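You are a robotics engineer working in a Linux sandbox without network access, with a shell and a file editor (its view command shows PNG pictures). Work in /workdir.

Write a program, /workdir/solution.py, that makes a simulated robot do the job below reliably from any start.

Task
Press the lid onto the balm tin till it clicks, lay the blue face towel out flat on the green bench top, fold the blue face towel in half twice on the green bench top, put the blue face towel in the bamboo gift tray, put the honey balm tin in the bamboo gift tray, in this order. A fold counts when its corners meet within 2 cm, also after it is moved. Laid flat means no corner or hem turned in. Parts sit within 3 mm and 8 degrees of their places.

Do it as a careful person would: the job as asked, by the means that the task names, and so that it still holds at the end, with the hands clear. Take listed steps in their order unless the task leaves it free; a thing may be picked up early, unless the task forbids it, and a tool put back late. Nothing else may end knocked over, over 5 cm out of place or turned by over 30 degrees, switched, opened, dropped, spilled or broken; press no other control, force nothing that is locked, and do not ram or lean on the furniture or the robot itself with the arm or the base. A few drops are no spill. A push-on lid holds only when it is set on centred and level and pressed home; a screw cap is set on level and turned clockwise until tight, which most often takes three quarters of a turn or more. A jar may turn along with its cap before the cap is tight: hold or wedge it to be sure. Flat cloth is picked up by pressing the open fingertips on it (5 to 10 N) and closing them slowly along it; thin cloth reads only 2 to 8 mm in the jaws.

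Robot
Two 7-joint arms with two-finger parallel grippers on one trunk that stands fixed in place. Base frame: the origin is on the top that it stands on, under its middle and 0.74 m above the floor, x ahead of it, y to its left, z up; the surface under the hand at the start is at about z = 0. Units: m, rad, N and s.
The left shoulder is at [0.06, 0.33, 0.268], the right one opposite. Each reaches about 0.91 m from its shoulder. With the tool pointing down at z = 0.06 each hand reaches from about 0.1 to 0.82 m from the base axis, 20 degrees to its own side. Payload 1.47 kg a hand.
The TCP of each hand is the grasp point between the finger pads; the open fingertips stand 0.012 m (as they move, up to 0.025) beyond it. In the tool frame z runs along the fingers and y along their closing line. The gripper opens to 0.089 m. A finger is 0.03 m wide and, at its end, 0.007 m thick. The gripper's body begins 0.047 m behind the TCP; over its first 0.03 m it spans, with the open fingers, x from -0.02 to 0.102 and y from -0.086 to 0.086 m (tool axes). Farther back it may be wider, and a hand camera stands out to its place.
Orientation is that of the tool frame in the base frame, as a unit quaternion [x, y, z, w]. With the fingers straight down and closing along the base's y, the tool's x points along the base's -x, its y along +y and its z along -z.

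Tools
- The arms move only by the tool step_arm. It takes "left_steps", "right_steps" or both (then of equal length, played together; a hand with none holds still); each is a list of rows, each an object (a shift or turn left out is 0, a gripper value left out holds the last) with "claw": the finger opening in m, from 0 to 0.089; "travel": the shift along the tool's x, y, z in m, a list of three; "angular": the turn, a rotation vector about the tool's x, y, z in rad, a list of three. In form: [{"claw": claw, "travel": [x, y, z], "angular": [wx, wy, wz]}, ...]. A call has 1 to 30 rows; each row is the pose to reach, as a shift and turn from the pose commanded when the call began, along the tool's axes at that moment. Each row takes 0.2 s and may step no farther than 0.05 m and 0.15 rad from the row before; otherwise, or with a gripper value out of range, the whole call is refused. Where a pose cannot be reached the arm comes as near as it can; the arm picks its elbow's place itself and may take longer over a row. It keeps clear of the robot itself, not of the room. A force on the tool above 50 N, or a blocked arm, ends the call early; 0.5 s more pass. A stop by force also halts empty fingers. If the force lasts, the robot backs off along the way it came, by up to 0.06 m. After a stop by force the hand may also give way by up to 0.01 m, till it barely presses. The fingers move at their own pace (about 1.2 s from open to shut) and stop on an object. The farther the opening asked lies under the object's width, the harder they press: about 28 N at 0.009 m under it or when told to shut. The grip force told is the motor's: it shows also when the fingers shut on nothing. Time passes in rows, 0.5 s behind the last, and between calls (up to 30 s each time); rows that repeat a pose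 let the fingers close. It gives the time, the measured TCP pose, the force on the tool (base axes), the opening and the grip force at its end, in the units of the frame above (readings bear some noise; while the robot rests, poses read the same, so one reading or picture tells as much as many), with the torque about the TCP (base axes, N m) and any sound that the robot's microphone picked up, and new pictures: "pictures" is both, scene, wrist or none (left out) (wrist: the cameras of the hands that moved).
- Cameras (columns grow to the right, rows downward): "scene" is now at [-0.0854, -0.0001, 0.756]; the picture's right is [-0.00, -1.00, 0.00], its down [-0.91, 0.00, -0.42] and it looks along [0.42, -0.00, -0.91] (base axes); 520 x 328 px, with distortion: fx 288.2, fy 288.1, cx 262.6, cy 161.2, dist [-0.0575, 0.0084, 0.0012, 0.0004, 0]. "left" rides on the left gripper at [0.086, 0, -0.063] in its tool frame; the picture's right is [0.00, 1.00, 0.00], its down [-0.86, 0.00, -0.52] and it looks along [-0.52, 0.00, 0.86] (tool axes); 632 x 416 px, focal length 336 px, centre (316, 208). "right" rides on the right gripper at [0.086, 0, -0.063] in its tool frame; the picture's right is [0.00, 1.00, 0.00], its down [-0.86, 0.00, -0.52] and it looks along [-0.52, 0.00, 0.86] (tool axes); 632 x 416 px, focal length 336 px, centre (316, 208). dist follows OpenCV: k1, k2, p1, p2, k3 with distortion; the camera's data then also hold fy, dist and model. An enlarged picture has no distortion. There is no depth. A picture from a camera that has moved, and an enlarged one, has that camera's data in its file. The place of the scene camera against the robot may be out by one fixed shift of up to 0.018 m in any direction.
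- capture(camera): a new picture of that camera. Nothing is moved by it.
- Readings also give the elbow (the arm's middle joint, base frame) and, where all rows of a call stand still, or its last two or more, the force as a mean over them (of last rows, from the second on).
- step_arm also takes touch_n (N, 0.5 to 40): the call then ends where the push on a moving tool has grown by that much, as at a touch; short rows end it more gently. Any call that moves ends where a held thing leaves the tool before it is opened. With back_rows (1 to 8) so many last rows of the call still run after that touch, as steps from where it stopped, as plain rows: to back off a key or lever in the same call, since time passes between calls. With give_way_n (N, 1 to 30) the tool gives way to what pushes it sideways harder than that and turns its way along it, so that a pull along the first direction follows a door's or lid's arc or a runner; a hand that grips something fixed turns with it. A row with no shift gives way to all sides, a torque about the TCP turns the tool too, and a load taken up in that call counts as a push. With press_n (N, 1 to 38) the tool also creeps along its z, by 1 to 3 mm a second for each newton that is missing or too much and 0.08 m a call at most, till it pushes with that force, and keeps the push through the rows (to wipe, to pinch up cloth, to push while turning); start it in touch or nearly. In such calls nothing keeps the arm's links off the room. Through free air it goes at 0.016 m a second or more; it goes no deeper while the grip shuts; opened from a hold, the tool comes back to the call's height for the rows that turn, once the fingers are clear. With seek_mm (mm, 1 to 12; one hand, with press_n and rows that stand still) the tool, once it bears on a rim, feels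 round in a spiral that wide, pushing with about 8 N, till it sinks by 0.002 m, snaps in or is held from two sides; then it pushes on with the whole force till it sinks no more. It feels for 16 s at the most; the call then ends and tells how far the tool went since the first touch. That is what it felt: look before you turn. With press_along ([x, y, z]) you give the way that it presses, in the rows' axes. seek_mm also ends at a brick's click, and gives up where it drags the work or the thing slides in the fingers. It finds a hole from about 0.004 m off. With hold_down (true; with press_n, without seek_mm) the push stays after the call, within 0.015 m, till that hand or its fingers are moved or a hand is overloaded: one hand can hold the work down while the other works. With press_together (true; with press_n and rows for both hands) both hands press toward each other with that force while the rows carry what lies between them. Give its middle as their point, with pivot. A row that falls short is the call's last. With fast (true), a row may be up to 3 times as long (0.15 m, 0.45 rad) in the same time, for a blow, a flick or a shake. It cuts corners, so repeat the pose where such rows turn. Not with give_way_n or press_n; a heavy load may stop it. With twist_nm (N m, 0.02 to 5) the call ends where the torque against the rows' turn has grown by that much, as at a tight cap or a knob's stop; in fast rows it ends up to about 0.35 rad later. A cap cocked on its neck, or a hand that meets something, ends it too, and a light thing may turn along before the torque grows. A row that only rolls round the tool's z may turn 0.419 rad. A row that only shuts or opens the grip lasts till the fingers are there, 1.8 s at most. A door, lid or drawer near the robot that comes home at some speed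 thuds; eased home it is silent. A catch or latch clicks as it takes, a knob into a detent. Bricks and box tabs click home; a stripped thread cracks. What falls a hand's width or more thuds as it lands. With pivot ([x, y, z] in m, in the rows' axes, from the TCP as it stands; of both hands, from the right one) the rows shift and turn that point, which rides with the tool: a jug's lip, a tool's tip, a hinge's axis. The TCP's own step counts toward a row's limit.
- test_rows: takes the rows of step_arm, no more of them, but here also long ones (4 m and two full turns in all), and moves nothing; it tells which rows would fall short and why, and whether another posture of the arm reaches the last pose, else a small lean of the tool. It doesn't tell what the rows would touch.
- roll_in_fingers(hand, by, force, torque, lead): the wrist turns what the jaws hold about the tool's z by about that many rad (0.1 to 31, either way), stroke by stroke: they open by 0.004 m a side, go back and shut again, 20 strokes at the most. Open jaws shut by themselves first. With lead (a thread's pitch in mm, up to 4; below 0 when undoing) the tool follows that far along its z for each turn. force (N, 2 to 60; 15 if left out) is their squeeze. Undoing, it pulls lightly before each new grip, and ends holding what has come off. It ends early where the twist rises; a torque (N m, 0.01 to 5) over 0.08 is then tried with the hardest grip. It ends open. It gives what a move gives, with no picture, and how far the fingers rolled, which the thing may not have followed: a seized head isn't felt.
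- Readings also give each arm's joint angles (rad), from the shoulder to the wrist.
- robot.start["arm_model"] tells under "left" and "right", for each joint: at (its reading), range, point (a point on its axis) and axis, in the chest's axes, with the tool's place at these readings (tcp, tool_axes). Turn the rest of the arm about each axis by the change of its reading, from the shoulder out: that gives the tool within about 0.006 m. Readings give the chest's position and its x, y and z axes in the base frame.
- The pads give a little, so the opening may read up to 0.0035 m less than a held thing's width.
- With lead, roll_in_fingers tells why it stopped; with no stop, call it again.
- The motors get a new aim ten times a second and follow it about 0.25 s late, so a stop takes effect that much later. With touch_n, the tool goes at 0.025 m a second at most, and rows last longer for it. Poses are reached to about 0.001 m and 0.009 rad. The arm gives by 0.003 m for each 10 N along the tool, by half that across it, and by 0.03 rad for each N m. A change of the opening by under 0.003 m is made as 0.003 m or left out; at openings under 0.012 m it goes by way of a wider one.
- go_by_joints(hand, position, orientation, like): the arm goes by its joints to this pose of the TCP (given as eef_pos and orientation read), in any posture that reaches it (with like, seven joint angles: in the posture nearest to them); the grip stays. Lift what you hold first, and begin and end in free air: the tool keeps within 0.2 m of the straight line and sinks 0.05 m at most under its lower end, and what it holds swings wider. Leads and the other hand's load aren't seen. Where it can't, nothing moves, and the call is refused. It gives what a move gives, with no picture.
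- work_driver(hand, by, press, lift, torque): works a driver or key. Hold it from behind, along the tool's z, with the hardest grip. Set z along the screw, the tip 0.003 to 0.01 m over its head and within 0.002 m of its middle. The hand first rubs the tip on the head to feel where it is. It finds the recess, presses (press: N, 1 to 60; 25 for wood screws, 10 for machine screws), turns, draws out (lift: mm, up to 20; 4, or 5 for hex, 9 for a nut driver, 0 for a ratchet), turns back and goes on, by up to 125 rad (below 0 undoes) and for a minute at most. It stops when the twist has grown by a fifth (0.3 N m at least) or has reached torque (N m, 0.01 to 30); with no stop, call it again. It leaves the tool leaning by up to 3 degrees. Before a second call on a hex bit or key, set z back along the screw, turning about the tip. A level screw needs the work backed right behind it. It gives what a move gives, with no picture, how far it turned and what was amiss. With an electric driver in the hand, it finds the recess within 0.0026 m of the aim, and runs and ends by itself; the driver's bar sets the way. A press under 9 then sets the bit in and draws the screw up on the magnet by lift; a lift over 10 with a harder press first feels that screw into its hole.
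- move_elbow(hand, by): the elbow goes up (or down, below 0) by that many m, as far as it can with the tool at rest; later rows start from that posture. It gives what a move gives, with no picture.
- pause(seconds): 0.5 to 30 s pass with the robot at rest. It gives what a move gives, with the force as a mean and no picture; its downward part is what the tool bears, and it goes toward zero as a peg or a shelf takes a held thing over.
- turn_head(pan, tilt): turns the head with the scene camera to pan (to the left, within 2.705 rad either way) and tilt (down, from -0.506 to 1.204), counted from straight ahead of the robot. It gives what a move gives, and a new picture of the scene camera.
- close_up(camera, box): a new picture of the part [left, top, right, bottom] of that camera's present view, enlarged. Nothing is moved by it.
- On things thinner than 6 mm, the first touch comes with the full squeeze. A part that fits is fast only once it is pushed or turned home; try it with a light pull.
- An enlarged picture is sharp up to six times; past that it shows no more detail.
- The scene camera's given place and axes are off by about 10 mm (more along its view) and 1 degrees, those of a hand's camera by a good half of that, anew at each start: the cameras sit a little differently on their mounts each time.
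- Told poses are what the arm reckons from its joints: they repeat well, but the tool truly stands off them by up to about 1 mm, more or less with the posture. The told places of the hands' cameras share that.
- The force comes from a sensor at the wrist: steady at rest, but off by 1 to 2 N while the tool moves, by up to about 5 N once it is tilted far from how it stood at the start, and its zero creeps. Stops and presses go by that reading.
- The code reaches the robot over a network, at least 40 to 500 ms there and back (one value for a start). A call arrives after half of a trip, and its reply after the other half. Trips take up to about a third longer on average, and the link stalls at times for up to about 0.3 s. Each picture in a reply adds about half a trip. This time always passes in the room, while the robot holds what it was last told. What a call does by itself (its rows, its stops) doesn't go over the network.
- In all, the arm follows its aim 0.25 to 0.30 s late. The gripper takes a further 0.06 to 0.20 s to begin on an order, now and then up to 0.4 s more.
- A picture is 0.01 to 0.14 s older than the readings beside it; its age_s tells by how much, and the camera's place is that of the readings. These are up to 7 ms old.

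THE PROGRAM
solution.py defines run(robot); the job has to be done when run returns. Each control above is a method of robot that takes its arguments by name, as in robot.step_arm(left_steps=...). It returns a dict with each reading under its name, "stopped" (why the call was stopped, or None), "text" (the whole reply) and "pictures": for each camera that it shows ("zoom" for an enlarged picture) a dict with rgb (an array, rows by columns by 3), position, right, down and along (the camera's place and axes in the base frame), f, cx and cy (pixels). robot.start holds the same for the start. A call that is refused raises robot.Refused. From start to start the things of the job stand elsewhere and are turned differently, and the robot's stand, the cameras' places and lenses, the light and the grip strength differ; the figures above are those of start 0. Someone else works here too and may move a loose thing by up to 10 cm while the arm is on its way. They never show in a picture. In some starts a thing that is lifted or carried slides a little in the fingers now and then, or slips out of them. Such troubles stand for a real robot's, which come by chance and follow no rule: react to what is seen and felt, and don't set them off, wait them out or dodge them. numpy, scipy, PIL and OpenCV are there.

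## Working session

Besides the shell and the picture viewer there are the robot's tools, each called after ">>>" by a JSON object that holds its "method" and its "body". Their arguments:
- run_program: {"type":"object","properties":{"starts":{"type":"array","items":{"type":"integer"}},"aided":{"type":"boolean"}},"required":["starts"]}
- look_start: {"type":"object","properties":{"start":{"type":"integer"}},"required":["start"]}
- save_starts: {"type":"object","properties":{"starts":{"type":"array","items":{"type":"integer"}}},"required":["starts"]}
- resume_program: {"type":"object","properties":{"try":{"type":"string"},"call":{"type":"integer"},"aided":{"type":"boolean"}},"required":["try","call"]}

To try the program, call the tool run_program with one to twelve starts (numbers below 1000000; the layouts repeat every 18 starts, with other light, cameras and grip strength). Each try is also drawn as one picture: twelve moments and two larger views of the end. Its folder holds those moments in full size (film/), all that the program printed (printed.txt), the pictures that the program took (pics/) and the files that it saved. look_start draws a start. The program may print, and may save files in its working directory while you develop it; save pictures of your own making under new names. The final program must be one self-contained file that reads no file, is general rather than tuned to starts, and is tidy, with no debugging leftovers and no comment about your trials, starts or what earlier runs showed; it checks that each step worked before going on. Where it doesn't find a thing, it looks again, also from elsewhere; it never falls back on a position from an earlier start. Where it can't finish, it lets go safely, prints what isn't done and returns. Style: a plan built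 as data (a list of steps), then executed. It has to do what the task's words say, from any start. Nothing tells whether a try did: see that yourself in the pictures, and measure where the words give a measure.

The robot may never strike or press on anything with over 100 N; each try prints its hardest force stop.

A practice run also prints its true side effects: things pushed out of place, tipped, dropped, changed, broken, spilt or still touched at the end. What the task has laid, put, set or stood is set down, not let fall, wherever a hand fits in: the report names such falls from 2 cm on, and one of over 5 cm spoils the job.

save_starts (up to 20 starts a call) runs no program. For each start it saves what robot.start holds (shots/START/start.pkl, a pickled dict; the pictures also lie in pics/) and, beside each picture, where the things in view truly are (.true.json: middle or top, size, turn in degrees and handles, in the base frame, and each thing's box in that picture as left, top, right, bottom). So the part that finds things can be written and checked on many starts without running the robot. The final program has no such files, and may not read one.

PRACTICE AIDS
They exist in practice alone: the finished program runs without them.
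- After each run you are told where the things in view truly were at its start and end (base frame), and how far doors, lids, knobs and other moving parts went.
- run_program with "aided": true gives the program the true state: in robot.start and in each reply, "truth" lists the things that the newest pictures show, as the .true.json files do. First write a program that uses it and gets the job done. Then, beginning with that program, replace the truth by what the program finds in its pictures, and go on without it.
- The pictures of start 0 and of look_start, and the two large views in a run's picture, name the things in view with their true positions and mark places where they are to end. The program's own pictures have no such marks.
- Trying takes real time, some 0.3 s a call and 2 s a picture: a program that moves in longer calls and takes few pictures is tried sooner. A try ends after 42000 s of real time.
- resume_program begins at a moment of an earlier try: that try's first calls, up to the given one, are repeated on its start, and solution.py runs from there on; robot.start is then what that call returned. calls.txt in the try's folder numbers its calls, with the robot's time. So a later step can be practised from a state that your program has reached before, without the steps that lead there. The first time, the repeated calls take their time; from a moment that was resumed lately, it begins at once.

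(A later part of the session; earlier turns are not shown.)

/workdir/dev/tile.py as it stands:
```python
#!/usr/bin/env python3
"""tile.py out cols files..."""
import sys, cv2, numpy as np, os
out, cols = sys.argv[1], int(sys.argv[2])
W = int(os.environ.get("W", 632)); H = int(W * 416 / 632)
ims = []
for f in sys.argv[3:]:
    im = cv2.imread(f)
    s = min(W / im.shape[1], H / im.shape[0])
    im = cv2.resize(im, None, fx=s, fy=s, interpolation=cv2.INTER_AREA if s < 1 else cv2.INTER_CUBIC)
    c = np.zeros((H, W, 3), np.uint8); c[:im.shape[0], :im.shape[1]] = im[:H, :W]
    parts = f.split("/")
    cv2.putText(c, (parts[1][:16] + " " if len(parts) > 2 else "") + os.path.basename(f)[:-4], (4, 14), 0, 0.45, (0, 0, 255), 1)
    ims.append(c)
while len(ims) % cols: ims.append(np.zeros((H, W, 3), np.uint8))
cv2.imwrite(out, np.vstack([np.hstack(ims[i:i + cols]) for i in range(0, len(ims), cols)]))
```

>>> {"method": "resume_program", "body": {"try": "031_start19", "call": 56, "aided": true}}

```text
start 19: the program ran to its end; ended at 215 s after 59 calls; force stops 0; side effects: none; picture: runs/032_start19/film.png
truly, at the start (base frame, m): balm tin lid middle [0.097, 0.176, 0.006], turned -11.0 degrees; blue face towel middle [0.435, -0.24, 0.02], its own corners [[0.42, -0.137, 0.019], [0.509, -0.172, 0.003], [0.487, -0.183, 0.029], [0.297, -0.32, 0.003]], 26% lying open; green bench top top [0.314, 0.005, 0.0], turned -90.0 degrees; bamboo gift tray inside top [0.475, 0.335, 0.005], turned -9.0 degrees; honey balm tin middle [0.286, 0.235, 0.022], turned 45.0 degrees; bamboo gift tray middle [0.475, 0.335, 0.014], turned -9.0 degrees; balm board middle [0.257, 0.3, 0.005], turned -90.0 degrees
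truly, at the end (base frame, m): balm tin lid middle [0.097, 0.176, 0.006], turned -11.0 degrees; blue face towel middle [0.479, 0.318, 0.018], its own corners [[0.557, 0.396, 0.008], [0.551, 0.407, 0.011], [0.563, 0.413, 0.011], [0.559, 0.405, 0.026]], 26% lying open; green bench top top [0.314, 0.005, 0.0], turned -90.0 degrees; bamboo gift tray inside top [0.475, 0.335, 0.005], turned -9.0 degrees; honey balm tin middle [0.286, 0.235, 0.022], turned 45.0 degrees; bamboo gift tray middle [0.475, 0.335, 0.014], turned -9.0 degrees; balm board middle [0.257, 0.3, 0.005], turned -90.0 degrees
op 0.034
[34] t=183.2 real=190 short | l [ 0.361  0.461  0.25   0.397 -0.002 -0.   ] F[0.4, -0.1, -0.2] w=0.0888 g=0.0 | r [ 0.532 -0.022  0.043 -0.008  0.005  0.158] F[-0.4, -0.2, -0.1] w=0.0057 g=18.8
      own [[0.586, 0.061, 0.009], [0.574, 0.058, 0.01], [0.576, -0.032, 0.072], [0.571, -0.045, 0.048]] open 0.29 top 0.073
      sight right [0.59  0.058] [(array([0.588, 0.06 ]), array([-178.,  -85.]))]
[38] t=185.2 real=209 over | l [ 0.361  0.461  0.25   0.397 -0.002 -0.   ] F[0.4, -0.2, -0.1] w=0.0888 g=0.0 | r [ 0.531  0.022  0.032 -0.01   0.013  0.158] F[-0.2, -0.5, -0.2] w=0.0057 g=18.3
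      own [[0.586, 0.061, 0.009], [0.574, 0.058, 0.01], [0.574, 0.01, 0.061], [0.565, -0.003, 0.041]] open 0.27 top 0.07
      quad [ 0.441  0.055  0.588  0.066  0.6   -0.151  0.449 -0.147] [0.147 0.217 0.151 0.202] 0.0056 0.258
[43] t=190.6 real=227 folded twice | l [ 0.361  0.461  0.25   0.397 -0.002 -0.   ] F[0.3, -0.3, -0.1] w=0.0888 g=0.1 | r [ 0.492 -0.008  0.369  0.     0.35  -0.002] F[-0.3, 0.1, -0.5] w=0.0888 g=0.0
      own [[0.586, 0.061, 0.008], [0.574, 0.058, 0.009], [0.581, 0.065, 0.013], [0.578, 0.042, 0.026]] open 0.27 top 0.047
      sight left [0.588 0.066] [(array([0.58 , 0.059]), array([-177.,  -86.]))]
[50] t=202.6 real=279 pinched | l [ 0.522  0.034  0.011  0.069  0.017 -0.254] F[-0.9, -3.2, 10.7] w=0.0111 g=24.1 | r [ 0.492 -0.008  0.369  0.     0.35  -0.002] F[-0.4, 0.1, -0.5] w=0.0888 g=0.0
      own [[0.569, 0.065, 0.008], [0.563, 0.059, 0.019], [0.569, 0.068, 0.03], [0.569, 0.042, 0.044]] open 0.24 top 0.044
[52] t=206.4 real=311 over the rim | l [ 0.483  0.308  0.081 -0.134 -0.1   -0.585] F[0.2, -0.3, -0.4] w=0.0099 g=20.8 | r [ 0.492 -0.008  0.369  0.     0.35  -0.002] F[-0.3, 0.0, -0.2] w=0.0888 g=0.0
      own [[0.536, 0.33, 0.07], [0.527, 0.326, 0.078], [0.541, 0.33, 0.094], [0.533, 0.308, 0.112]] open 0.21 top 0.112
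[54] t=208.8 real=332 down | l [ 0.498  0.387  0.026 -0.137 -0.04  -0.259] F[0.1, -0.6, 1.3] w=0.0099 g=21.0 | r [ 0.492 -0.008  0.369  0.     0.35  -0.002] F[-0.2, 0.1, -0.4] w=0.0888 g=0.0
      own [[0.554, 0.396, 0.008], [0.544, 0.403, 0.029], [0.556, 0.404, 0.048], [0.547, 0.383, 0.058]] open 0.24 top 0.059
[59] t=214.2 real=353 packed | l [ 0.426  0.336  0.348 -0.002  0.35   0.002] F[-0.1, 0.2, -0.1] w=0.0885 g=0.2 | r [ 0.492 -0.008  0.369  0.     0.35  -0.002] F[-0.3, 0.0, -0.4] w=0.0888 g=0.1
      own [[0.557, 0.396, 0.008], [0.551, 0.407, 0.011], [0.563, 0.413, 0.011], [0.559, 0.405, 0.026]] open 0.26 top 0.046
```

```bash
cd /workdir && cat runs/032_start19/printed.txt | cut -c1-230 | head -26; ls runs/032_start19/pics/*.png | xargs -n1 basename | tr '\n' ' '; W=480 dev/tile.py v/a.png 3 $(ls runs/032_start19/pics/*_{right,left,zoom}.png | sort | tail -n 12)
```

```text
      quad [ 0.297  0.071  0.593  0.072  0.604 -0.335  0.31  -0.336] [0.296 0.407 0.294 0.408] 0.0074 0.994
True
[4] t=134.2 real=4 flat | l [ 0.361  0.46   0.248  0.392  0.005 -0.003] F[0.0, -0.3, 0.0] w=0.0888 g=0.1 | r [ 0.409 -0.13   0.369 -0.002  0.352 -0.006] F[-0.2, 0.0, -0.6] w=0.0888 g=0.0
      own [[0.594, 0.071, 0.009], [0.298, 0.074, 0.006], [0.313, -0.343, 0.003], [0.6, -0.339, 0.006]] open 0.99 top 0.01
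      sight left [0.297 0.071] [(array([0.293, 0.076]), array([-92.,   1.]))]
      sight right [ 0.31  -0.336] [(array([ 0.314, -0.342]), array([ 5., 96.]))]
[12] t=148.0 real=45 pinched | l [ 0.307  0.055  0.003 -1.52   0.095 -0.005] F[-0.2, 0.6, 7.1] w=0.0036 g=25.9 | r [ 0.327 -0.32   0.003  1.625  0.097  0.013] F[0.8, 0.4, 8.3] w=0.0048 g=17.7
      own [[0.583, 0.075, 0.009], [0.304, 0.071, 0.018], [0.327, -0.342, 0.003], [0.594, -0.342, 0.007]] open 0.97 top 0.018
[14] t=151.9 real=69 short | l [ 0.515  0.054  0.035 -1.517  0.089 -0.002] F[-0.1, 0.1, -0.1] w=0.0027 g=26.3 | r [ 0.525 -0.317  0.034  1.625  0.086  0.012] F[-0.3, 0.3, 0.0] w=0.0048 g=17.3
      own [[0.584, 0.075, 0.009], [0.513, 0.069, 0.049], [0.525, -0.339, 0.035], [0.593, -0.342, 0.007]] open 0.57 top 0.05
      sight left [0.578 0.072] [(array([0.575, 0.078]), array([-177.,  -87.]))]
      sight right [ 0.589 -0.335] [(array([ 0.594, -0.345]), array([ 90., 174.]))]
[19] t=154.2 real=87 over | l [ 0.548  0.057  0.024 -1.52   0.096 -0.003] F[0.0, -1.0, 0.3] w=0.0027 g=26.1 | r [ 0.566 -0.324  0.025  1.616  0.099  0.016] F[-0.3, 1.3, -0.2] w=0.0048 g=16.7
      own [[0.584, 0.075, 0.009], [0.545, 0.073, 0.039], [0.566, -0.346, 0.025], [0.596, -0.341, 0.007]] open 0.51 top 0.039
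      quad [ 0.439  0.07   0.589  0.073  0.601 -0.345  0.458 -0.344] [0.151 0.418 0.143 0.414] 0.0046 0.506
[25] t=166.9 real=110 folded once | l [ 0.361  0.461  0.25   0.397 -0.002 -0.   ] F[0.3, -0.3, -0.2] w=0.0888 g=0.0 | r [ 0.487 -0.131  0.368  0.01   0.35  -0.002] F[-0.1, 0.2, -0.5] w=0.0888 g=0.0
      own [[0.584, 0.074, 0.009], [0.572, 0.071, 0.01], [0.597, -0.343, 0.016], [0.596, -0.342, 0.005]] open 0.52 top 0.022
      sight right [ 0.601 -0.345] [(array([ 0.6  , -0.344]), array([ 91., 180.]))]
[32] t=178.5 real=151 pinched | l [ 0.361  0.461  0.25   0.397 -0.002 -0.   ] F[0.3, -0.3, -0.1] w=0.0888 g=0.0 | r [ 0.542 -0.328  0.004 -0.006  0.011  0.162] F[0.1, 2.2, 6.9] w=0.0063 g=20.2
      own [[0.586, 0.061, 0.009], [0.574, 0.057, 0.01], [0.585, -0.346, 0.034], [0.584, -0.347, 0.011]] open 0.49 top 0.034
[34] t=183.2 real=190 short | l [ 0.361  0.461  0.25   0.397 -0.002 -0.   ] F[0.4, -0.1, -0.2] w=0.0888 g=0.0 | r [ 0.532 -0.022  0.043 -0.008  0.005  0.158] F[-0.4, -0.2, -0.1] w=0.0057 g=18.8
      own [[0.586, 0.061, 0.009], [0.574, 0.058, 0.01], [0.576, -0.032, 0.072], [0.571, -0.045, 0.048]] open 0.29 top 0.073
      sight right [0.59  0.058] [(array([0.588, 0.06 ]), array([-178.,  -85.]))]
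[38] t=185.2 real=209 over | l [ 0.361  0.461  0.25   0.397 -0.002 -0.   ] F[0.4, -0.2, -0.1] w=0.0888 g=0.0 | r [ 0.531  0.022  0.032 -0.01   0.013  0.158] F[-0.2, -0.5, -0.2] w=0.0057 g=18.3
      own [[0.586, 0.061, 0.009], [0.574, 0.058, 0.01], [0.574, 0.01, 0.061], [0.565, -0.003, 0.041]] open 0.27 top 0.07
      quad [ 0.441  0.055  0.588  0.066  0.6   -0.151  0.449 -0.147] [0.147 0.217 0.151 0.202] 0.0056 0.258
076_right.png 077_left.png 079_right.png 080_zoom.png 083_left.png 084_right.png 090_scene.png 092_scene.png 093_left.png 094_right.png 096_scene.png 097_zoom.png 103_right.png 104_zoom.png 106_right.png 112_scene.png 114_scene.png 115_right.png 117_scene.png 118_zoom.png 122_right.png 123_zoom.png 125_left.png 131_scene.png 133_scene.png 135_scene.png 139_left.png 140_scene.png 
```

View /workdir/v/a.png

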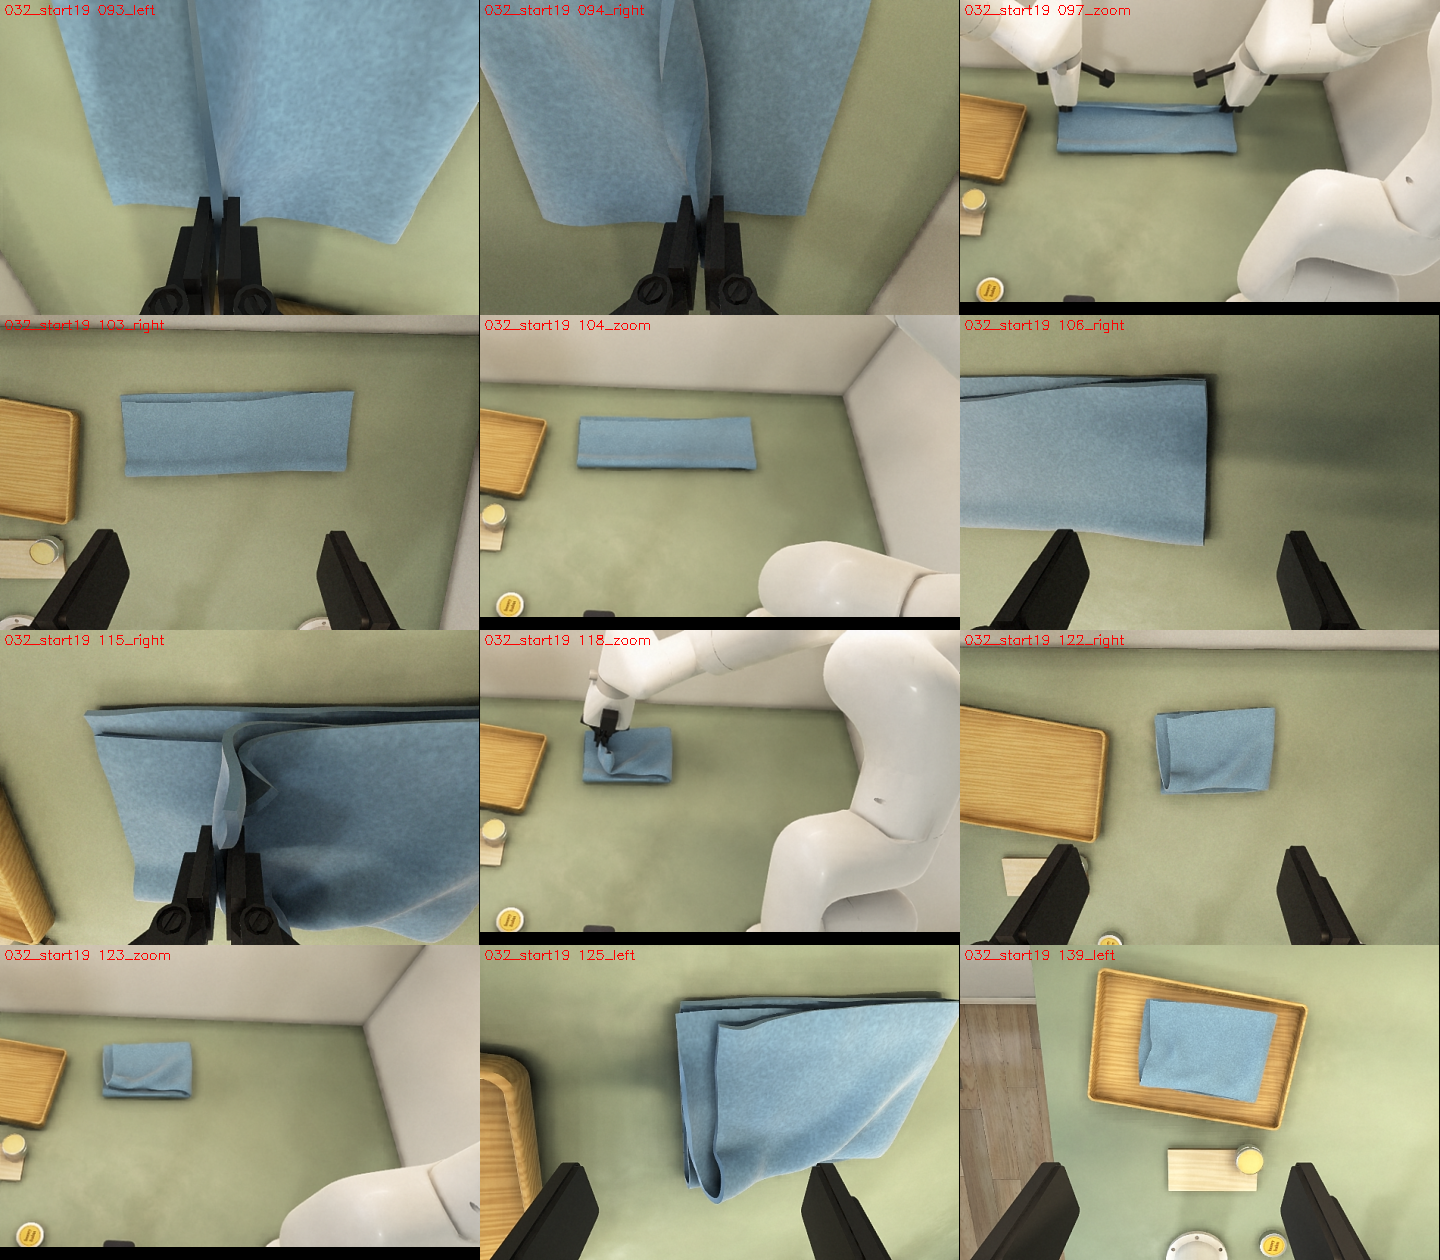

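```bash
cd /workdir && wc -l src/*.py && cat src/a_core.py
```

```text
  268 src/a_core.py
  172 src/b_sight.py
   95 src/c_cloth.py
   93 src/d_work.py
  161 src/e_tin.py
  278 src/f_towel.py
 1067 total
"""Close the balm tin, flatten and fold the face towel, and pack both into the gift tray."""
from itertools import combinations

import cv2
import numpy as np
from scipy.ndimage import gaussian_filter1d, minimum_filter1d
from scipy.optimize import least_squares
from scipy.spatial.transform import Rotation

SIDE = {"left": 1.0, "right": -1.0}
BASE = {"left": np.array([0.06, 0.33]), "right": np.array([0.06, -0.33])}
OPEN = 0.089            # widest opening of a gripper
TIP = 0.0245            # nearly shut fingertips beyond the TCP
WRIST = 0.271           # wrist behind those fingertips
SHOULDER_Z = 0.268


class Trouble(Exception):
    """A step did not go as it should."""


# ---------------------------------------------------------------- geometry

def unit(v):
    return np.asarray(v, float) / np.linalg.norm(v)


def way(a):
    return np.array([np.cos(a), np.sin(a)])


def angle(v):
    return float(np.arctan2(v[1], v[0]))


def wrap(a):
    return (a + np.pi) % (2 * np.pi) - np.pi


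def across(v):
    return np.array([-v[1], v[0]])


def gap(a, b):
    return float(np.linalg.norm(np.subtract(a[:2], b[:2])))


def pose(xy, z, heading, lean=(0.0, 0.0)):
    """A hand's pose: the place of the shut fingertips, the direction of the camera's side,
    and the horizontal direction that the fingers point to, times their angle from the plumb."""
    return np.array([xy[0], xy[1], z, heading, lean[0], lean[1]], float)


def axes(p):
    c, s = way(p[3])
    return Rotation.from_rotvec([p[5], -p[4], 0]).as_matrix() @ np.array([[c, s, 0], [s, -c, 0], [0, 0, -1.0]])


def tcp(p):
    return p[:3] - TIP * axes(p)[:, 2]


def raised(p, z):
    return np.r_[p[:2], z, p[3:]]


def backed(p, by):
    return np.r_[p[:3] - by * axes(p)[:, 2], p[3:]]


def shortening(width):
    """How far the fingertips draw back as the jaws open."""
    return TIP + 0.030 - np.sqrt(0.055 ** 2 - (width / 2 - 0.009) ** 2)


def azimuth(hand, xy):
    return angle(np.asarray(xy)[:2] - BASE[hand])


def nearest_heading(hand, xy, heading, prefer=None):
    """The same closing line, turned by half turns into the wrist's range."""
    outward = azimuth(hand, xy)
    options = [a for a in heading + np.pi * np.arange(-3, 4) if abs(a - outward) <= 2.55]
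    return min(options, key=lambda a: abs(a - (outward if prefer is None else prefer)))


def overreach(hand, p):
    """How far the wrist would be too near to its shoulder or too far from it."""
    wrist = backed(p, WRIST)
    out, up = gap(wrist, BASE[hand]), wrist[2] - SHOULDER_Z
    return max(0.0, np.interp(up, [0.06, 0.19], [0.205, 0.13]) - out, np.hypot(out - 0.076, up) - 0.62)


def in_reach(hand, p, along=None):
    """The pose with the least added lean, radial or along a given line, that the arm reaches."""
    along = way(azimuth(hand, p)) if along is None else along
    options = [p + np.r_[0, 0, 0, 0, along * a] for a in sorted(np.arange(-0.6, 0.61, 0.025), key=abs)]
    return min(options, key=lambda o: round(overreach(hand, o), 3))


# ---------------------------------------------------------------- arms

class Arm:
    """One arm's kinematics, to foresee where its elbow goes."""

    def __init__(self, start, hand):
        model, chest = start["arm_model"][hand], np.array(start["chest position"])
        self.hand = hand
        self.at, self.range = np.array(model["at"]), np.array(model["range"])
        self.points, self.tcp = np.array(model["point"]) + chest, np.array(model["tcp"]) + chest
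        self.axes = np.array([unit(a) for a in model["axis"]])
        self.tool = np.array(model["tool_axes"]).T
        self.skews = [np.cross(np.eye(3), a) for a in self.axes]

    def chain(self, q):
        turn, shift, points, lines = np.eye(3), np.zeros(3), np.empty((7, 3)), np.empty((7, 3))
        for i, (k, point, a) in enumerate(zip(self.skews, self.points, q - self.at)):
            points[i], lines[i] = turn @ point + shift, turn @ self.axes[i]
            turn = turn @ (np.eye(3) + np.sin(a) * k + (1 - np.cos(a)) * k @ k)
            shift = points[i] - turn @ point
        return turn @ self.tcp + shift, turn @ self.tool, points, lines

    def follow(self, q, p, rounds):
        """The joint angles after the least motion towards a pose, and the error left."""
        goal, frame = tcp(p), axes(p)
        for _ in range(rounds):
            place, tool, points, lines = self.chain(q)
            error = np.r_[goal - place, cv2.Rodrigues(frame @ tool.T)[0].ravel()]
            if np.abs(error).max() < 2e-4:
                break
            jacobian = np.vstack([np.cross(lines, place - points).T, lines.T])
            step = jacobian.T @ np.linalg.solve(jacobian @ jacobian.T + 1e-4 * np.eye(6), error)
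            q = q + step * min(1, 0.4 / np.abs(step).max())
        return q, np.abs(error).max()

    def posture(self, p, swivel):
        """Joint angles for a pose with the elbow swung inward by about so much."""
        outward, sign = azimuth(self.hand, p), -SIDE[self.hand]
        seed = [sign * outward - swivel, -0.3, swivel, 2.2, 0.3 * swivel, 1.2, sign * (outward - p[3])]
        return self.follow(np.array(seed), p, 25)

    def strain(self, q, walls):
        """How badly a posture crowds the walls or the joints' limits."""
        _, _, points, lines = self.chain(q)
        out = SIDE[self.hand] * lines[3]
        forearm = points[4] + 0.2 * SIDE[self.hand] * lines[4]
        balls = np.array([points[3] + 0.085 * out, points[3] - 0.02 * out, forearm + 0.07 * out,
                          points[4] + 0.03 * lines[5], points[4] - 0.03 * lines[5]])
        room = min(walls[0] - balls[:, 0].max(), balls[:, 1].min() - walls[1]) - 0.05
        play = np.minimum(q - self.range[:, 0], self.range[:, 1] - q) / [0.3, 0.3, 0.3, 0.06, 0.3, 0.3, 0.5]
        return 4 * max(0.0, 1 - room / 0.05) ** 2 + (np.maximum(0, 1 - play) ** 2).sum()

    def worst_strain(self, q, rows, walls):
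        worst = 0.0
        for p in rows:
            q, error = self.follow(q, p, 4)
            worst = max(worst, self.strain(q, walls) + (error > 0.004) * (3 + 50 * error))
        return worst


def rows_along(starts, paths, step):
    """Even rows through the hands' waypoints, as many for one hand as for the other."""
    rows, last = {hand: [] for hand in paths}, dict(starts)
    for goals in zip(*paths.values()):
        moves = {hand: goal - last[hand] for hand, goal in zip(paths, goals)}
        count = max(1, *(int(np.ceil(max((np.linalg.norm(m[:3]) + TIP * np.linalg.norm(m[4:])) / step,
                                         np.linalg.norm(m[3:]) / 0.135))) for m in moves.values()))
        for hand, move in moves.items():
            rows[hand] += [last[hand] + move * (i + 1) / count for i in range(count)]
            last[hand] = last[hand] + move
    return rows


class Rig:
    """The robot, moved by poses in the base frame."""

    def __init__(self, robot):
        self.robot, self.state = robot, robot.start
        self.arms = {hand: Arm(robot.start, hand) for hand in SIDE}
        self.walls = np.array([0.58, -0.48])    # x ahead and y to the right: taken as near until they are seen

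    def call(self, name, **arguments):
        try:
            reply = getattr(self.robot, name)(**arguments)
        except self.robot.Refused as refusal:
            raise Trouble(f"{name} was refused: {refusal}") from refusal
        if "left_eef_pos" in reply:
            self.state = reply
        return reply

    def width(self, hand):
        return self.state[hand + "_width"]

    def force(self, hand):
        return np.array(self.state[hand + "_wrist_force"])

    def frame(self, hand):
        return np.array(self.state[hand + "_eef_pos"]), Rotation.from_quat(self.state[hand + "_orientation"]).as_matrix()

    def pose(self, hand):
        place, tool = self.frame(hand)
        slant = np.hypot(*tool[:2, 2])
        lean = tool[:2, 2] / max(slant, 1e-9) * np.arctan2(slant, -tool[2, 2])
        heading = angle(Rotation.from_rotvec([-lean[1], lean[0], 0]).apply(tool[:, 0]))
        q = self.state[hand + "_joint angles"]
        wound = -SIDE[hand] * (q[0] + q[2] - q[6])
        tip = place + TIP * tool[:, 2]
        return pose(tip, tip[2], wound + wrap(heading - wound), lean)

    def ease_posture(self, hand, rows):
        """Swings the elbow beforehand if the rows would take it near a wall or a limit."""
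        arm, here, q = self.arms[hand], self.pose(hand), np.array(self.state[hand + "_joint angles"])
        strain = arm.worst_strain(q, rows, self.walls)
        if strain < 0.3 or here[2] < 0.06:
            return
        postures = [p for p, error in (arm.posture(here, s) for s in np.arange(-0.8, 1.7, 0.3)) if error < 0.002]
        costs = [arm.worst_strain(p, [here] + rows, self.walls) + 0.03 * np.abs(p - q).max() for p in postures]
        if costs and min(costs) < strain - 0.2:
            self.call("go_by_joints", hand=hand, position=tcp(here).tolist(), like=postures[np.argmin(costs)].tolist(),
                      orientation=Rotation.from_matrix(axes(here)).as_quat().tolist())

    def move(self, paths, step=0.045, claw=None, rest=0, ahead=None, **options):
        """Leads the hands through their waypoints; `ahead` holds those that are to follow later.
        Tells whether a touch ended the move."""
        paths = {hand: np.atleast_2d(path) for hand, path in paths.items()}
        rows = rows_along({hand: self.pose(hand) for hand in paths}, paths, step)
        for hand in paths:
            later = rows_along({hand: rows[hand][-1]}, {hand: (ahead or {}).get(hand, [])}, 0.045)[hand]
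            self.ease_posture(hand, rows[hand] + later)
            rows[hand] += rows[hand][-1:] * rest
        claws = claw if isinstance(claw, dict) else dict.fromkeys(paths, claw)
        for first in range(0, len(next(iter(rows.values()))), 30):
            steps = {}
            for hand in paths:
                place, tool = self.frame(hand)
                grip = {} if claws[hand] is None else {"claw": claws[hand]}
                steps[hand + "_steps"] = [dict(grip, travel=(tool.T @ (tcp(p) - place)).tolist(),
                                               angular=Rotation.from_matrix(tool.T @ axes(p)).as_rotvec().tolist())
                                          for p in rows[hand][first:first + 30]]
            stopped = self.call("step_arm", **steps, **options)["stopped"]
            if stopped and "as much as was asked" in stopped:
                return True
            if stopped:
                raise Trouble(stopped)
        for hand, path in paths.items():
            if np.linalg.norm(self.pose(hand)[:3] - path[-1][:3]) > 0.02:
                raise Trouble(f"the {hand} hand fell short")
        return False

    def arc(self, hand, goal, height):
        """Waypoints up, round the arm's base and down to a pose."""
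        here = self.pose(hand)
        top = max(height, min(here[2], goal[2]))
        first, last = raised(here, max(top, here[2])), raised(goal, max(top, goal[2]))
        points = []
        for t in np.linspace(0, 1, 7):
            p = first + t * (last - first)
            bow = (1 - t) * min(gap(first, BASE[hand]), 0.28) + t * min(gap(last, BASE[hand]), 0.28)
            p[:2] = BASE[hand] + max(gap(p, BASE[hand]), bow) * way(azimuth(hand, p))
            points.append(in_reach(hand, p))
        return points + [goal]

    def travel(self, goals, height=0.12, **options):
        """Takes the hands to their poses through free air."""
        self.move({hand: self.arc(hand, goal, height) for hand, goal in goals.items()}, **options)

    def set_claw(self, hands, *widths, **options):
        return self.call("step_arm", **{hand + "_steps": [{"claw": w} for w in widths] for hand in hands}, **options)
```

```bash
cd /workdir && cat src/b_sight.py src/c_cloth.py
```

```text
# ---------------------------------------------------------------- sight

CELL = 0.003                                # the bench is mapped in cells of this size
GRID = np.stack(np.meshgrid(np.arange(-0.12, 0.9, CELL), np.arange(-1.0, 0.85, CELL), indexing="ij"), -1)
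FINGERTIPS = np.array([[-0.0492, 0.0225, 0.101], [0.0492, 0.0225, 0.101]])  # open, in a true hand camera's axes
TRAY_RIM, TRAY_FLOOR = 0.028, 0.005
YELLOW_RADIUS = {"lid": 0.0215, "tin": 0.0235}      # of the lid's label and of the balm


def cell(xy):
    index = np.round((np.asarray(xy)[..., :2] - GRID[0, 0]) / CELL).astype(int)
    return index[..., 0].clip(0, GRID.shape[0] - 1), index[..., 1].clip(0, GRID.shape[1] - 1)


def opened(mask, size):
    return cv2.morphologyEx(mask.astype(np.uint8), cv2.MORPH_OPEN, np.ones((size, size))) > 0


def grown(mask, size):
    return cv2.dilate(mask.astype(np.uint8), np.ones((size, size))) > 0


def outlines(mask):
    """The outer outlines in a mask, the largest first."""
    found = cv2.findContours(mask.astype(np.uint8), cv2.RETR_EXTERNAL, cv2.CHAIN_APPROX_NONE)[0]
    return [c[:, 0] for c in sorted(found, key=cv2.contourArea, reverse=True)]


def finger_mask(rgb):
    """The black fingers, which enter a hand camera's picture from below."""
    grey = cv2.GaussianBlur(rgb.mean(2, dtype=np.float32), (0, 0), 0.7)
    dark, light = np.percentile(grey[-40:], 6), np.median(grey[:len(grey) * 3 // 4])
    _, labels = cv2.connectedComponents(opened(grey < dark + 0.4 * (light - dark), 5).astype(np.uint8))
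    return np.isin(labels, labels[-1]) & (labels > 0)


def find_fingertips(picture):
    """Where a hand camera sees its open fingertips, from the picture's centre and over the focal length."""
    rows, columns = np.nonzero(opened(finger_mask(picture["rgb"]), 9))
    seen = []
    for half in (columns < picture["cx"], columns >= picture["cx"]):
        if half.sum() < 2000:
            return None
        end = half & (rows < rows[half].min() + 4)
        seen.append([columns[end].mean() - picture["cx"], rows[end].mean() - 1.5 - picture["cy"]])
    seen = np.array(seen) / picture["f"]
    return seen if abs(seen[0, 1] - seen[1, 1]) < 0.025 and 0.65 < seen[1, 0] - seen[0, 0] < 1.45 else None


def mount_error(fingertips):
    """The likeliest shift and turn of a hand camera on its mount."""
    def misfit(error):
        points = Rotation.from_rotvec(-error[3:]).apply(FINGERTIPS - error[:3])
        return np.r_[(points[:, :2] / points[:, 2:] - fingertips).ravel() / 0.0015,
                     error / [0.004, 0.004, 0.008, 0.006, 0.006, 0.006]]

    return least_squares(misfit, np.zeros(6)).x


def commonest(colours, guess):
    for _ in range(6):
        near = colours[np.linalg.norm(colours - guess, axis=1) < 0.07]
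        guess = near.mean(0) if len(near) > 200 else guess
    return guess


class View:
    """A hand camera's picture with its corrected place, and its colours as against the bench's."""

    def __init__(self, picture, mount, tint):
        told = np.array([picture["right"], picture["down"], picture["along"]]).T
        self.place = picture["position"] + told @ mount[:3]
        self.axes = told @ Rotation.from_rotvec(mount[3:]).as_matrix()
        self.focal, self.centre = picture["f"], np.array([picture["cx"], picture["cy"]])
        logs = np.log(cv2.GaussianBlur(picture["rgb"].astype(np.float32), (0, 0), 1.0) + 6)
        self.light, chroma = logs.mean(2), logs[..., [0, 2]] - logs[..., 1:2]
        self.known = ~grown(finger_mask(picture["rgb"]), 7)
        if tint is None:
            near = np.stack([self.from_above(chroma[..., i]) for i in (0, 1)], -1)[
                self.from_above(self.known) & (GRID[..., 0] < 0.55) & (np.abs(GRID[..., 1]) < 0.45)]
            tint = commonest(near, np.median(near, axis=0))
        self.tint = tint
        self.red, self.blue = np.moveaxis(chroma - tint, -1, 0).astype(np.float32)
        self.greenish = (np.hypot(self.red, self.blue) < 0.11) & self.known
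        self.edges = np.hypot(*np.gradient(cv2.GaussianBlur(logs[..., 0], (0, 0), 1.0)))

    def bare(self):
        """The cells that show bare bench: wide stretches of its colour without an edge."""
        _, labels = cv2.connectedComponents(opened(self.greenish & (self.edges < 0.02), 3).astype(np.uint8), connectivity=4)
        labels = cv2.remap(labels.astype(np.float32), self.pixels(GRID, 0.0).clip(-9, 9999), None, cv2.INTER_NEAREST).astype(int)
        areas = np.bincount(labels.ravel()) * CELL ** 2
        return (labels > 0) & (areas[labels] > 0.017)

    def rays(self, pixels):
        return np.c_[(np.atleast_2d(pixels) - self.centre) / self.focal, np.ones(len(np.atleast_2d(pixels)))] @ self.axes.T

    def ground(self, pixels, z):
        rays = self.rays(pixels)
        return self.place[:2] + rays[:, :2] * (z - self.place[2]) / rays[:, 2:]

    def pixels(self, xy, z):
        seen = (np.concatenate([xy, np.full(xy.shape[:-1] + (1,), z)], -1) - self.place) @ self.axes
        return (self.centre + self.focal * seen[..., :2] / np.maximum(seen[..., 2:], 1e-3)).astype(np.float32)

    def from_above(self, layer, z=0.0, points=GRID):
        """A layer of the picture sampled at an array of points on a level plane."""
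        sample = cv2.remap(layer.astype(np.float32), self.pixels(points, z).clip(-9, 9999), None, cv2.INTER_LINEAR)
        return sample > 0.5 if layer.dtype == bool else sample

    def cut_off(self, outline):
        """Which points of an outline lie at the picture's border or at the fingers."""
        rim = grown(~np.pad(self.known, 1), 7)[1:-1, 1:-1]
        return rim[outline[:, 1], outline[:, 0]]


def find_walls(view):
    """Where the bench ends ahead and to the right."""
    votes = 2.0 * view.from_above(view.greenish) - view.from_above(view.known & (view.blue - view.red < 0.3))
    votes = votes * (GRID[..., 0] > 0.1) * (GRID[..., 1] < 0.0)
    within = np.cumsum(np.cumsum(votes, 0)[:, ::-1], 1)[:, ::-1]
    corner = GRID[np.unravel_index(within.argmax(), within.shape)]
    return corner if corner[0] > 0.45 and corner[1] < -0.4 else None


def find_tray(view):
    """The tray's middle, the direction of its length (to the left), its size and whether all of it was in view."""
    for outline in outlines(opened((view.red - view.blue > 0.3) & (view.blue < -0.12) & view.known, 3))[:1]:
        middle, size, turn = cv2.minAreaRect(view.ground(outline, TRAY_RIM).astype(np.float32))
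        length = way(np.radians(turn) + (size[1] > size[0]) * np.pi / 2)
        if min(size) > 0.08:
            return {"middle": np.array(middle), "length": length * np.sign(length[1]), "size": np.sort(size),
                    "whole": not view.cut_off(outline).any()}
    return None


def fit_disc(view, outline, radius):
    """The middle in space of a round face of known radius, its slope and the outline's misfit."""
    rays = view.rays(outline)

    def misfit(disc):
        normal = np.r_[-disc[3:], 1]
        points = view.place + rays * ((disc[:3] - view.place) @ normal / (rays @ normal))[:, None]
        return np.r_[np.linalg.norm(points - disc[:3], axis=1) - radius, 0.008 * disc[3:]] / 0.0005

    fit = least_squares(misfit, np.r_[view.ground(outline, 0.02).mean(0), 0.02, 0, 0], loss="soft_l1")
    return fit.x[:3], fit.x[3:], 0.0005 * np.sqrt(np.mean(fit.fun ** 2))


def find_discs(view):
    """The yellow faces in view: the lid's label, which bears print, and the balm in the open tin."""
    found = {}
    for level in (-0.04, 0.0, 0.04, 0.08, 0.14, 0.22, 0.32, 0.45):
        for outline in outlines(opened((view.blue < -level) & view.known, 3)):
            extent = np.sort(cv2.minAreaRect(view.ground(outline, 0.02).astype(np.float32))[1])
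            if not 0.025 < extent[0] <= extent[1] < 0.07 or len(outline) < 50 or view.cut_off(outline).mean() > 0.1:
                continue
            hull = np.zeros(view.light.shape, np.uint8)
            cv2.fillConvexPoly(hull, cv2.convexHull(outline), 1)
            depth = cv2.distanceTransform(hull, cv2.DIST_L2, 3)
            face = depth > 0.35 * depth.max()
            strokes = cv2.morphologyEx(np.where(hull, view.light, view.light[face].min()).astype(np.float32),
                                       cv2.MORPH_BLACKHAT, np.ones((int(0.3 * depth.max()) * 2 + 1,) * 2))
            print_depth = np.percentile(strokes[face], 90)
            kind = "lid" if print_depth > 0.06 else "tin"
            rim = outlines(hull)[0]
            place, slope, error = fit_disc(view, rim, YELLOW_RADIUS[kind])
            doubt = abs(level + np.log(0.58 + 0.5 * np.exp(np.median(view.blue[face]))))   # 0: half way to the rim's colour
            if error < 0.001 and -0.005 < place[2] < 0.055 and doubt < found.get(kind, {"doubt": 1})["doubt"]:
                found[kind] = {"place": place, "slope": slope, "doubt": doubt, "dbg": (print_depth, error, level, -np.median(view.blue[face]))}
    return found


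# ---------------------------------------------------------------- the towel's shape

TOWEL_LENGTH, TOWEL_WIDTH = 0.41, 0.295


def blue_mask(view):
    return opened((view.blue - view.red > 0.24) & (view.red < -0.04) & view.known, 3)


def fit_line(points):
    """A point and the direction of the line that most of the points keep to."""
    line = cv2.fitLine(np.asarray(points, np.float32), cv2.DIST_HUBER, 0.001, 1e-5, 1e-3).ravel().astype(float)
    return line[2:], line[:2]


def crossing(first, second):
    (a, u), (b, v) = first, second
    return a + u * ((b - a) @ across(v)) / (u @ across(v))


def distances(points, a, b):
    """From each point to the stretch between a and b."""
    share = np.clip((points - a) @ (b - a) / gap(a, b) ** 2, 0, 1)
    return np.linalg.norm(points - a - share[:, None] * (b - a), axis=1)


class Corner:
    """A point of the towel's outline, with the directions of the two edges that leave it."""

    def __init__(self, place, edges):
        self.place, self.edges = place, edges
        self.inward = unit(edges[0] + edges[1])
        self.opening = float(np.arccos(edges[0] @ edges[1]))


class Cloth:
    """The towel's outline on the bench as one view shows it, in points 2 mm apart."""

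    def __init__(self, view, outline, z):
        self.view, self.z = view, z
        rough = gaussian_filter1d(view.ground(outline, z), 1.0, axis=0, mode="wrap")
        run = np.r_[0, np.cumsum(np.linalg.norm(np.diff(rough, axis=0), axis=1))]
        marks = np.arange(0, run[-1], 0.002)
        self.points = np.stack([np.interp(marks, run, column) for column in rough.T], 1)
        self.seen = np.interp(marks, run, view.cut_off(outline)) == 0
        self.whole = bool(self.seen.all())
        moments = cv2.moments(self.points.astype(np.float32) * 1000)
        self.middle = np.array([moments["m10"], moments["m01"]]) / moments["m00"] / 1000
        self.spread = moments["m00"] / 1e6 / (TOWEL_LENGTH * TOWEL_WIDTH)

    def depth(self, xy):
        """How far a point lies inside the outline."""
        return cv2.pointPolygonTest(self.points.astype(np.float32) * 1000, tuple(1000.0 * xy), True) / 1000

    def corners(self, span=15):
        ahead, behind = (np.roll(self.points, shift, 0) - self.points for shift in (-span, span))
        openings = np.abs(wrap(np.arctan2(*ahead.T) - np.arctan2(*behind.T)))
        found = []
        for i in np.nonzero((openings == minimum_filter1d(openings, 2 * span + 1, mode="wrap")) & (openings < 2.3))[0]:
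            sides = [(i + sign * np.arange(3, span + 8)) % len(self.points) for sign in (1, -1)]
            sides = [side[self.seen[side]] for side in sides]
            if not self.seen[i] or min(map(len, sides)) < 8 or self.depth(self.points[i] + (ahead[i] + behind[i]) / 3) < 0:
                continue
            lines = [fit_line(self.points[side]) for side in sides]
            edges = [u * np.sign(u @ (a - self.points[i])) for a, u in lines]
            sharp = crossing(*lines) if abs(edges[0] @ edges[1]) < 0.9 else self.points[i]
            found.append(Corner(sharp if gap(sharp, self.points[i]) < 0.008 else self.points[i], edges))
        return found

    def quad(self):
        """The corners of the four-sided figure that fits best (near left, far left, far right, near right),
        and how far figure and outline stray from each other."""
        box = cv2.boxPoints(cv2.minAreaRect(self.points.astype(np.float32) * 1000)).astype(float) / 1000
        box = np.array(sorted(box, key=lambda p: -angle(p - box.mean(0))))
        owner = np.argmin([distances(self.points, a, b) for a, b in zip(box, np.roll(box, -1, 0))], axis=0)
        if np.bincount(owner, minlength=4).min() < 10:
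            return box, np.inf
        lines = [fit_line(self.points[owner == side]) for side in range(4)]
        quad = np.array([crossing(lines[side - 1], lines[side]) for side in range(4)])
        stray = np.min([distances(self.points, a, b) for a, b in zip(quad, np.roll(quad, -1, 0))], axis=0).max()
        return quad, max(stray, *(-self.depth(corner) for corner in quad))

    def edge_along(self, a, b):
        """How plainly an edge shows along the middle of the stretch from a to b."""
        band = np.linspace(a, b, 41)[12:29, None] + np.linspace(-0.03, 0.03, 61)[:, None] * across(unit(b - a))
        return float(np.percentile(self.view.from_above(self.view.edges, 0.01, band).max(1), 25))


def find_cloth(view, z=0.005):
    for outline in outlines(blue_mask(view))[:1]:
        if cv2.contourArea(outline) > 1500:
            return Cloth(view, outline, z)
    return None
```

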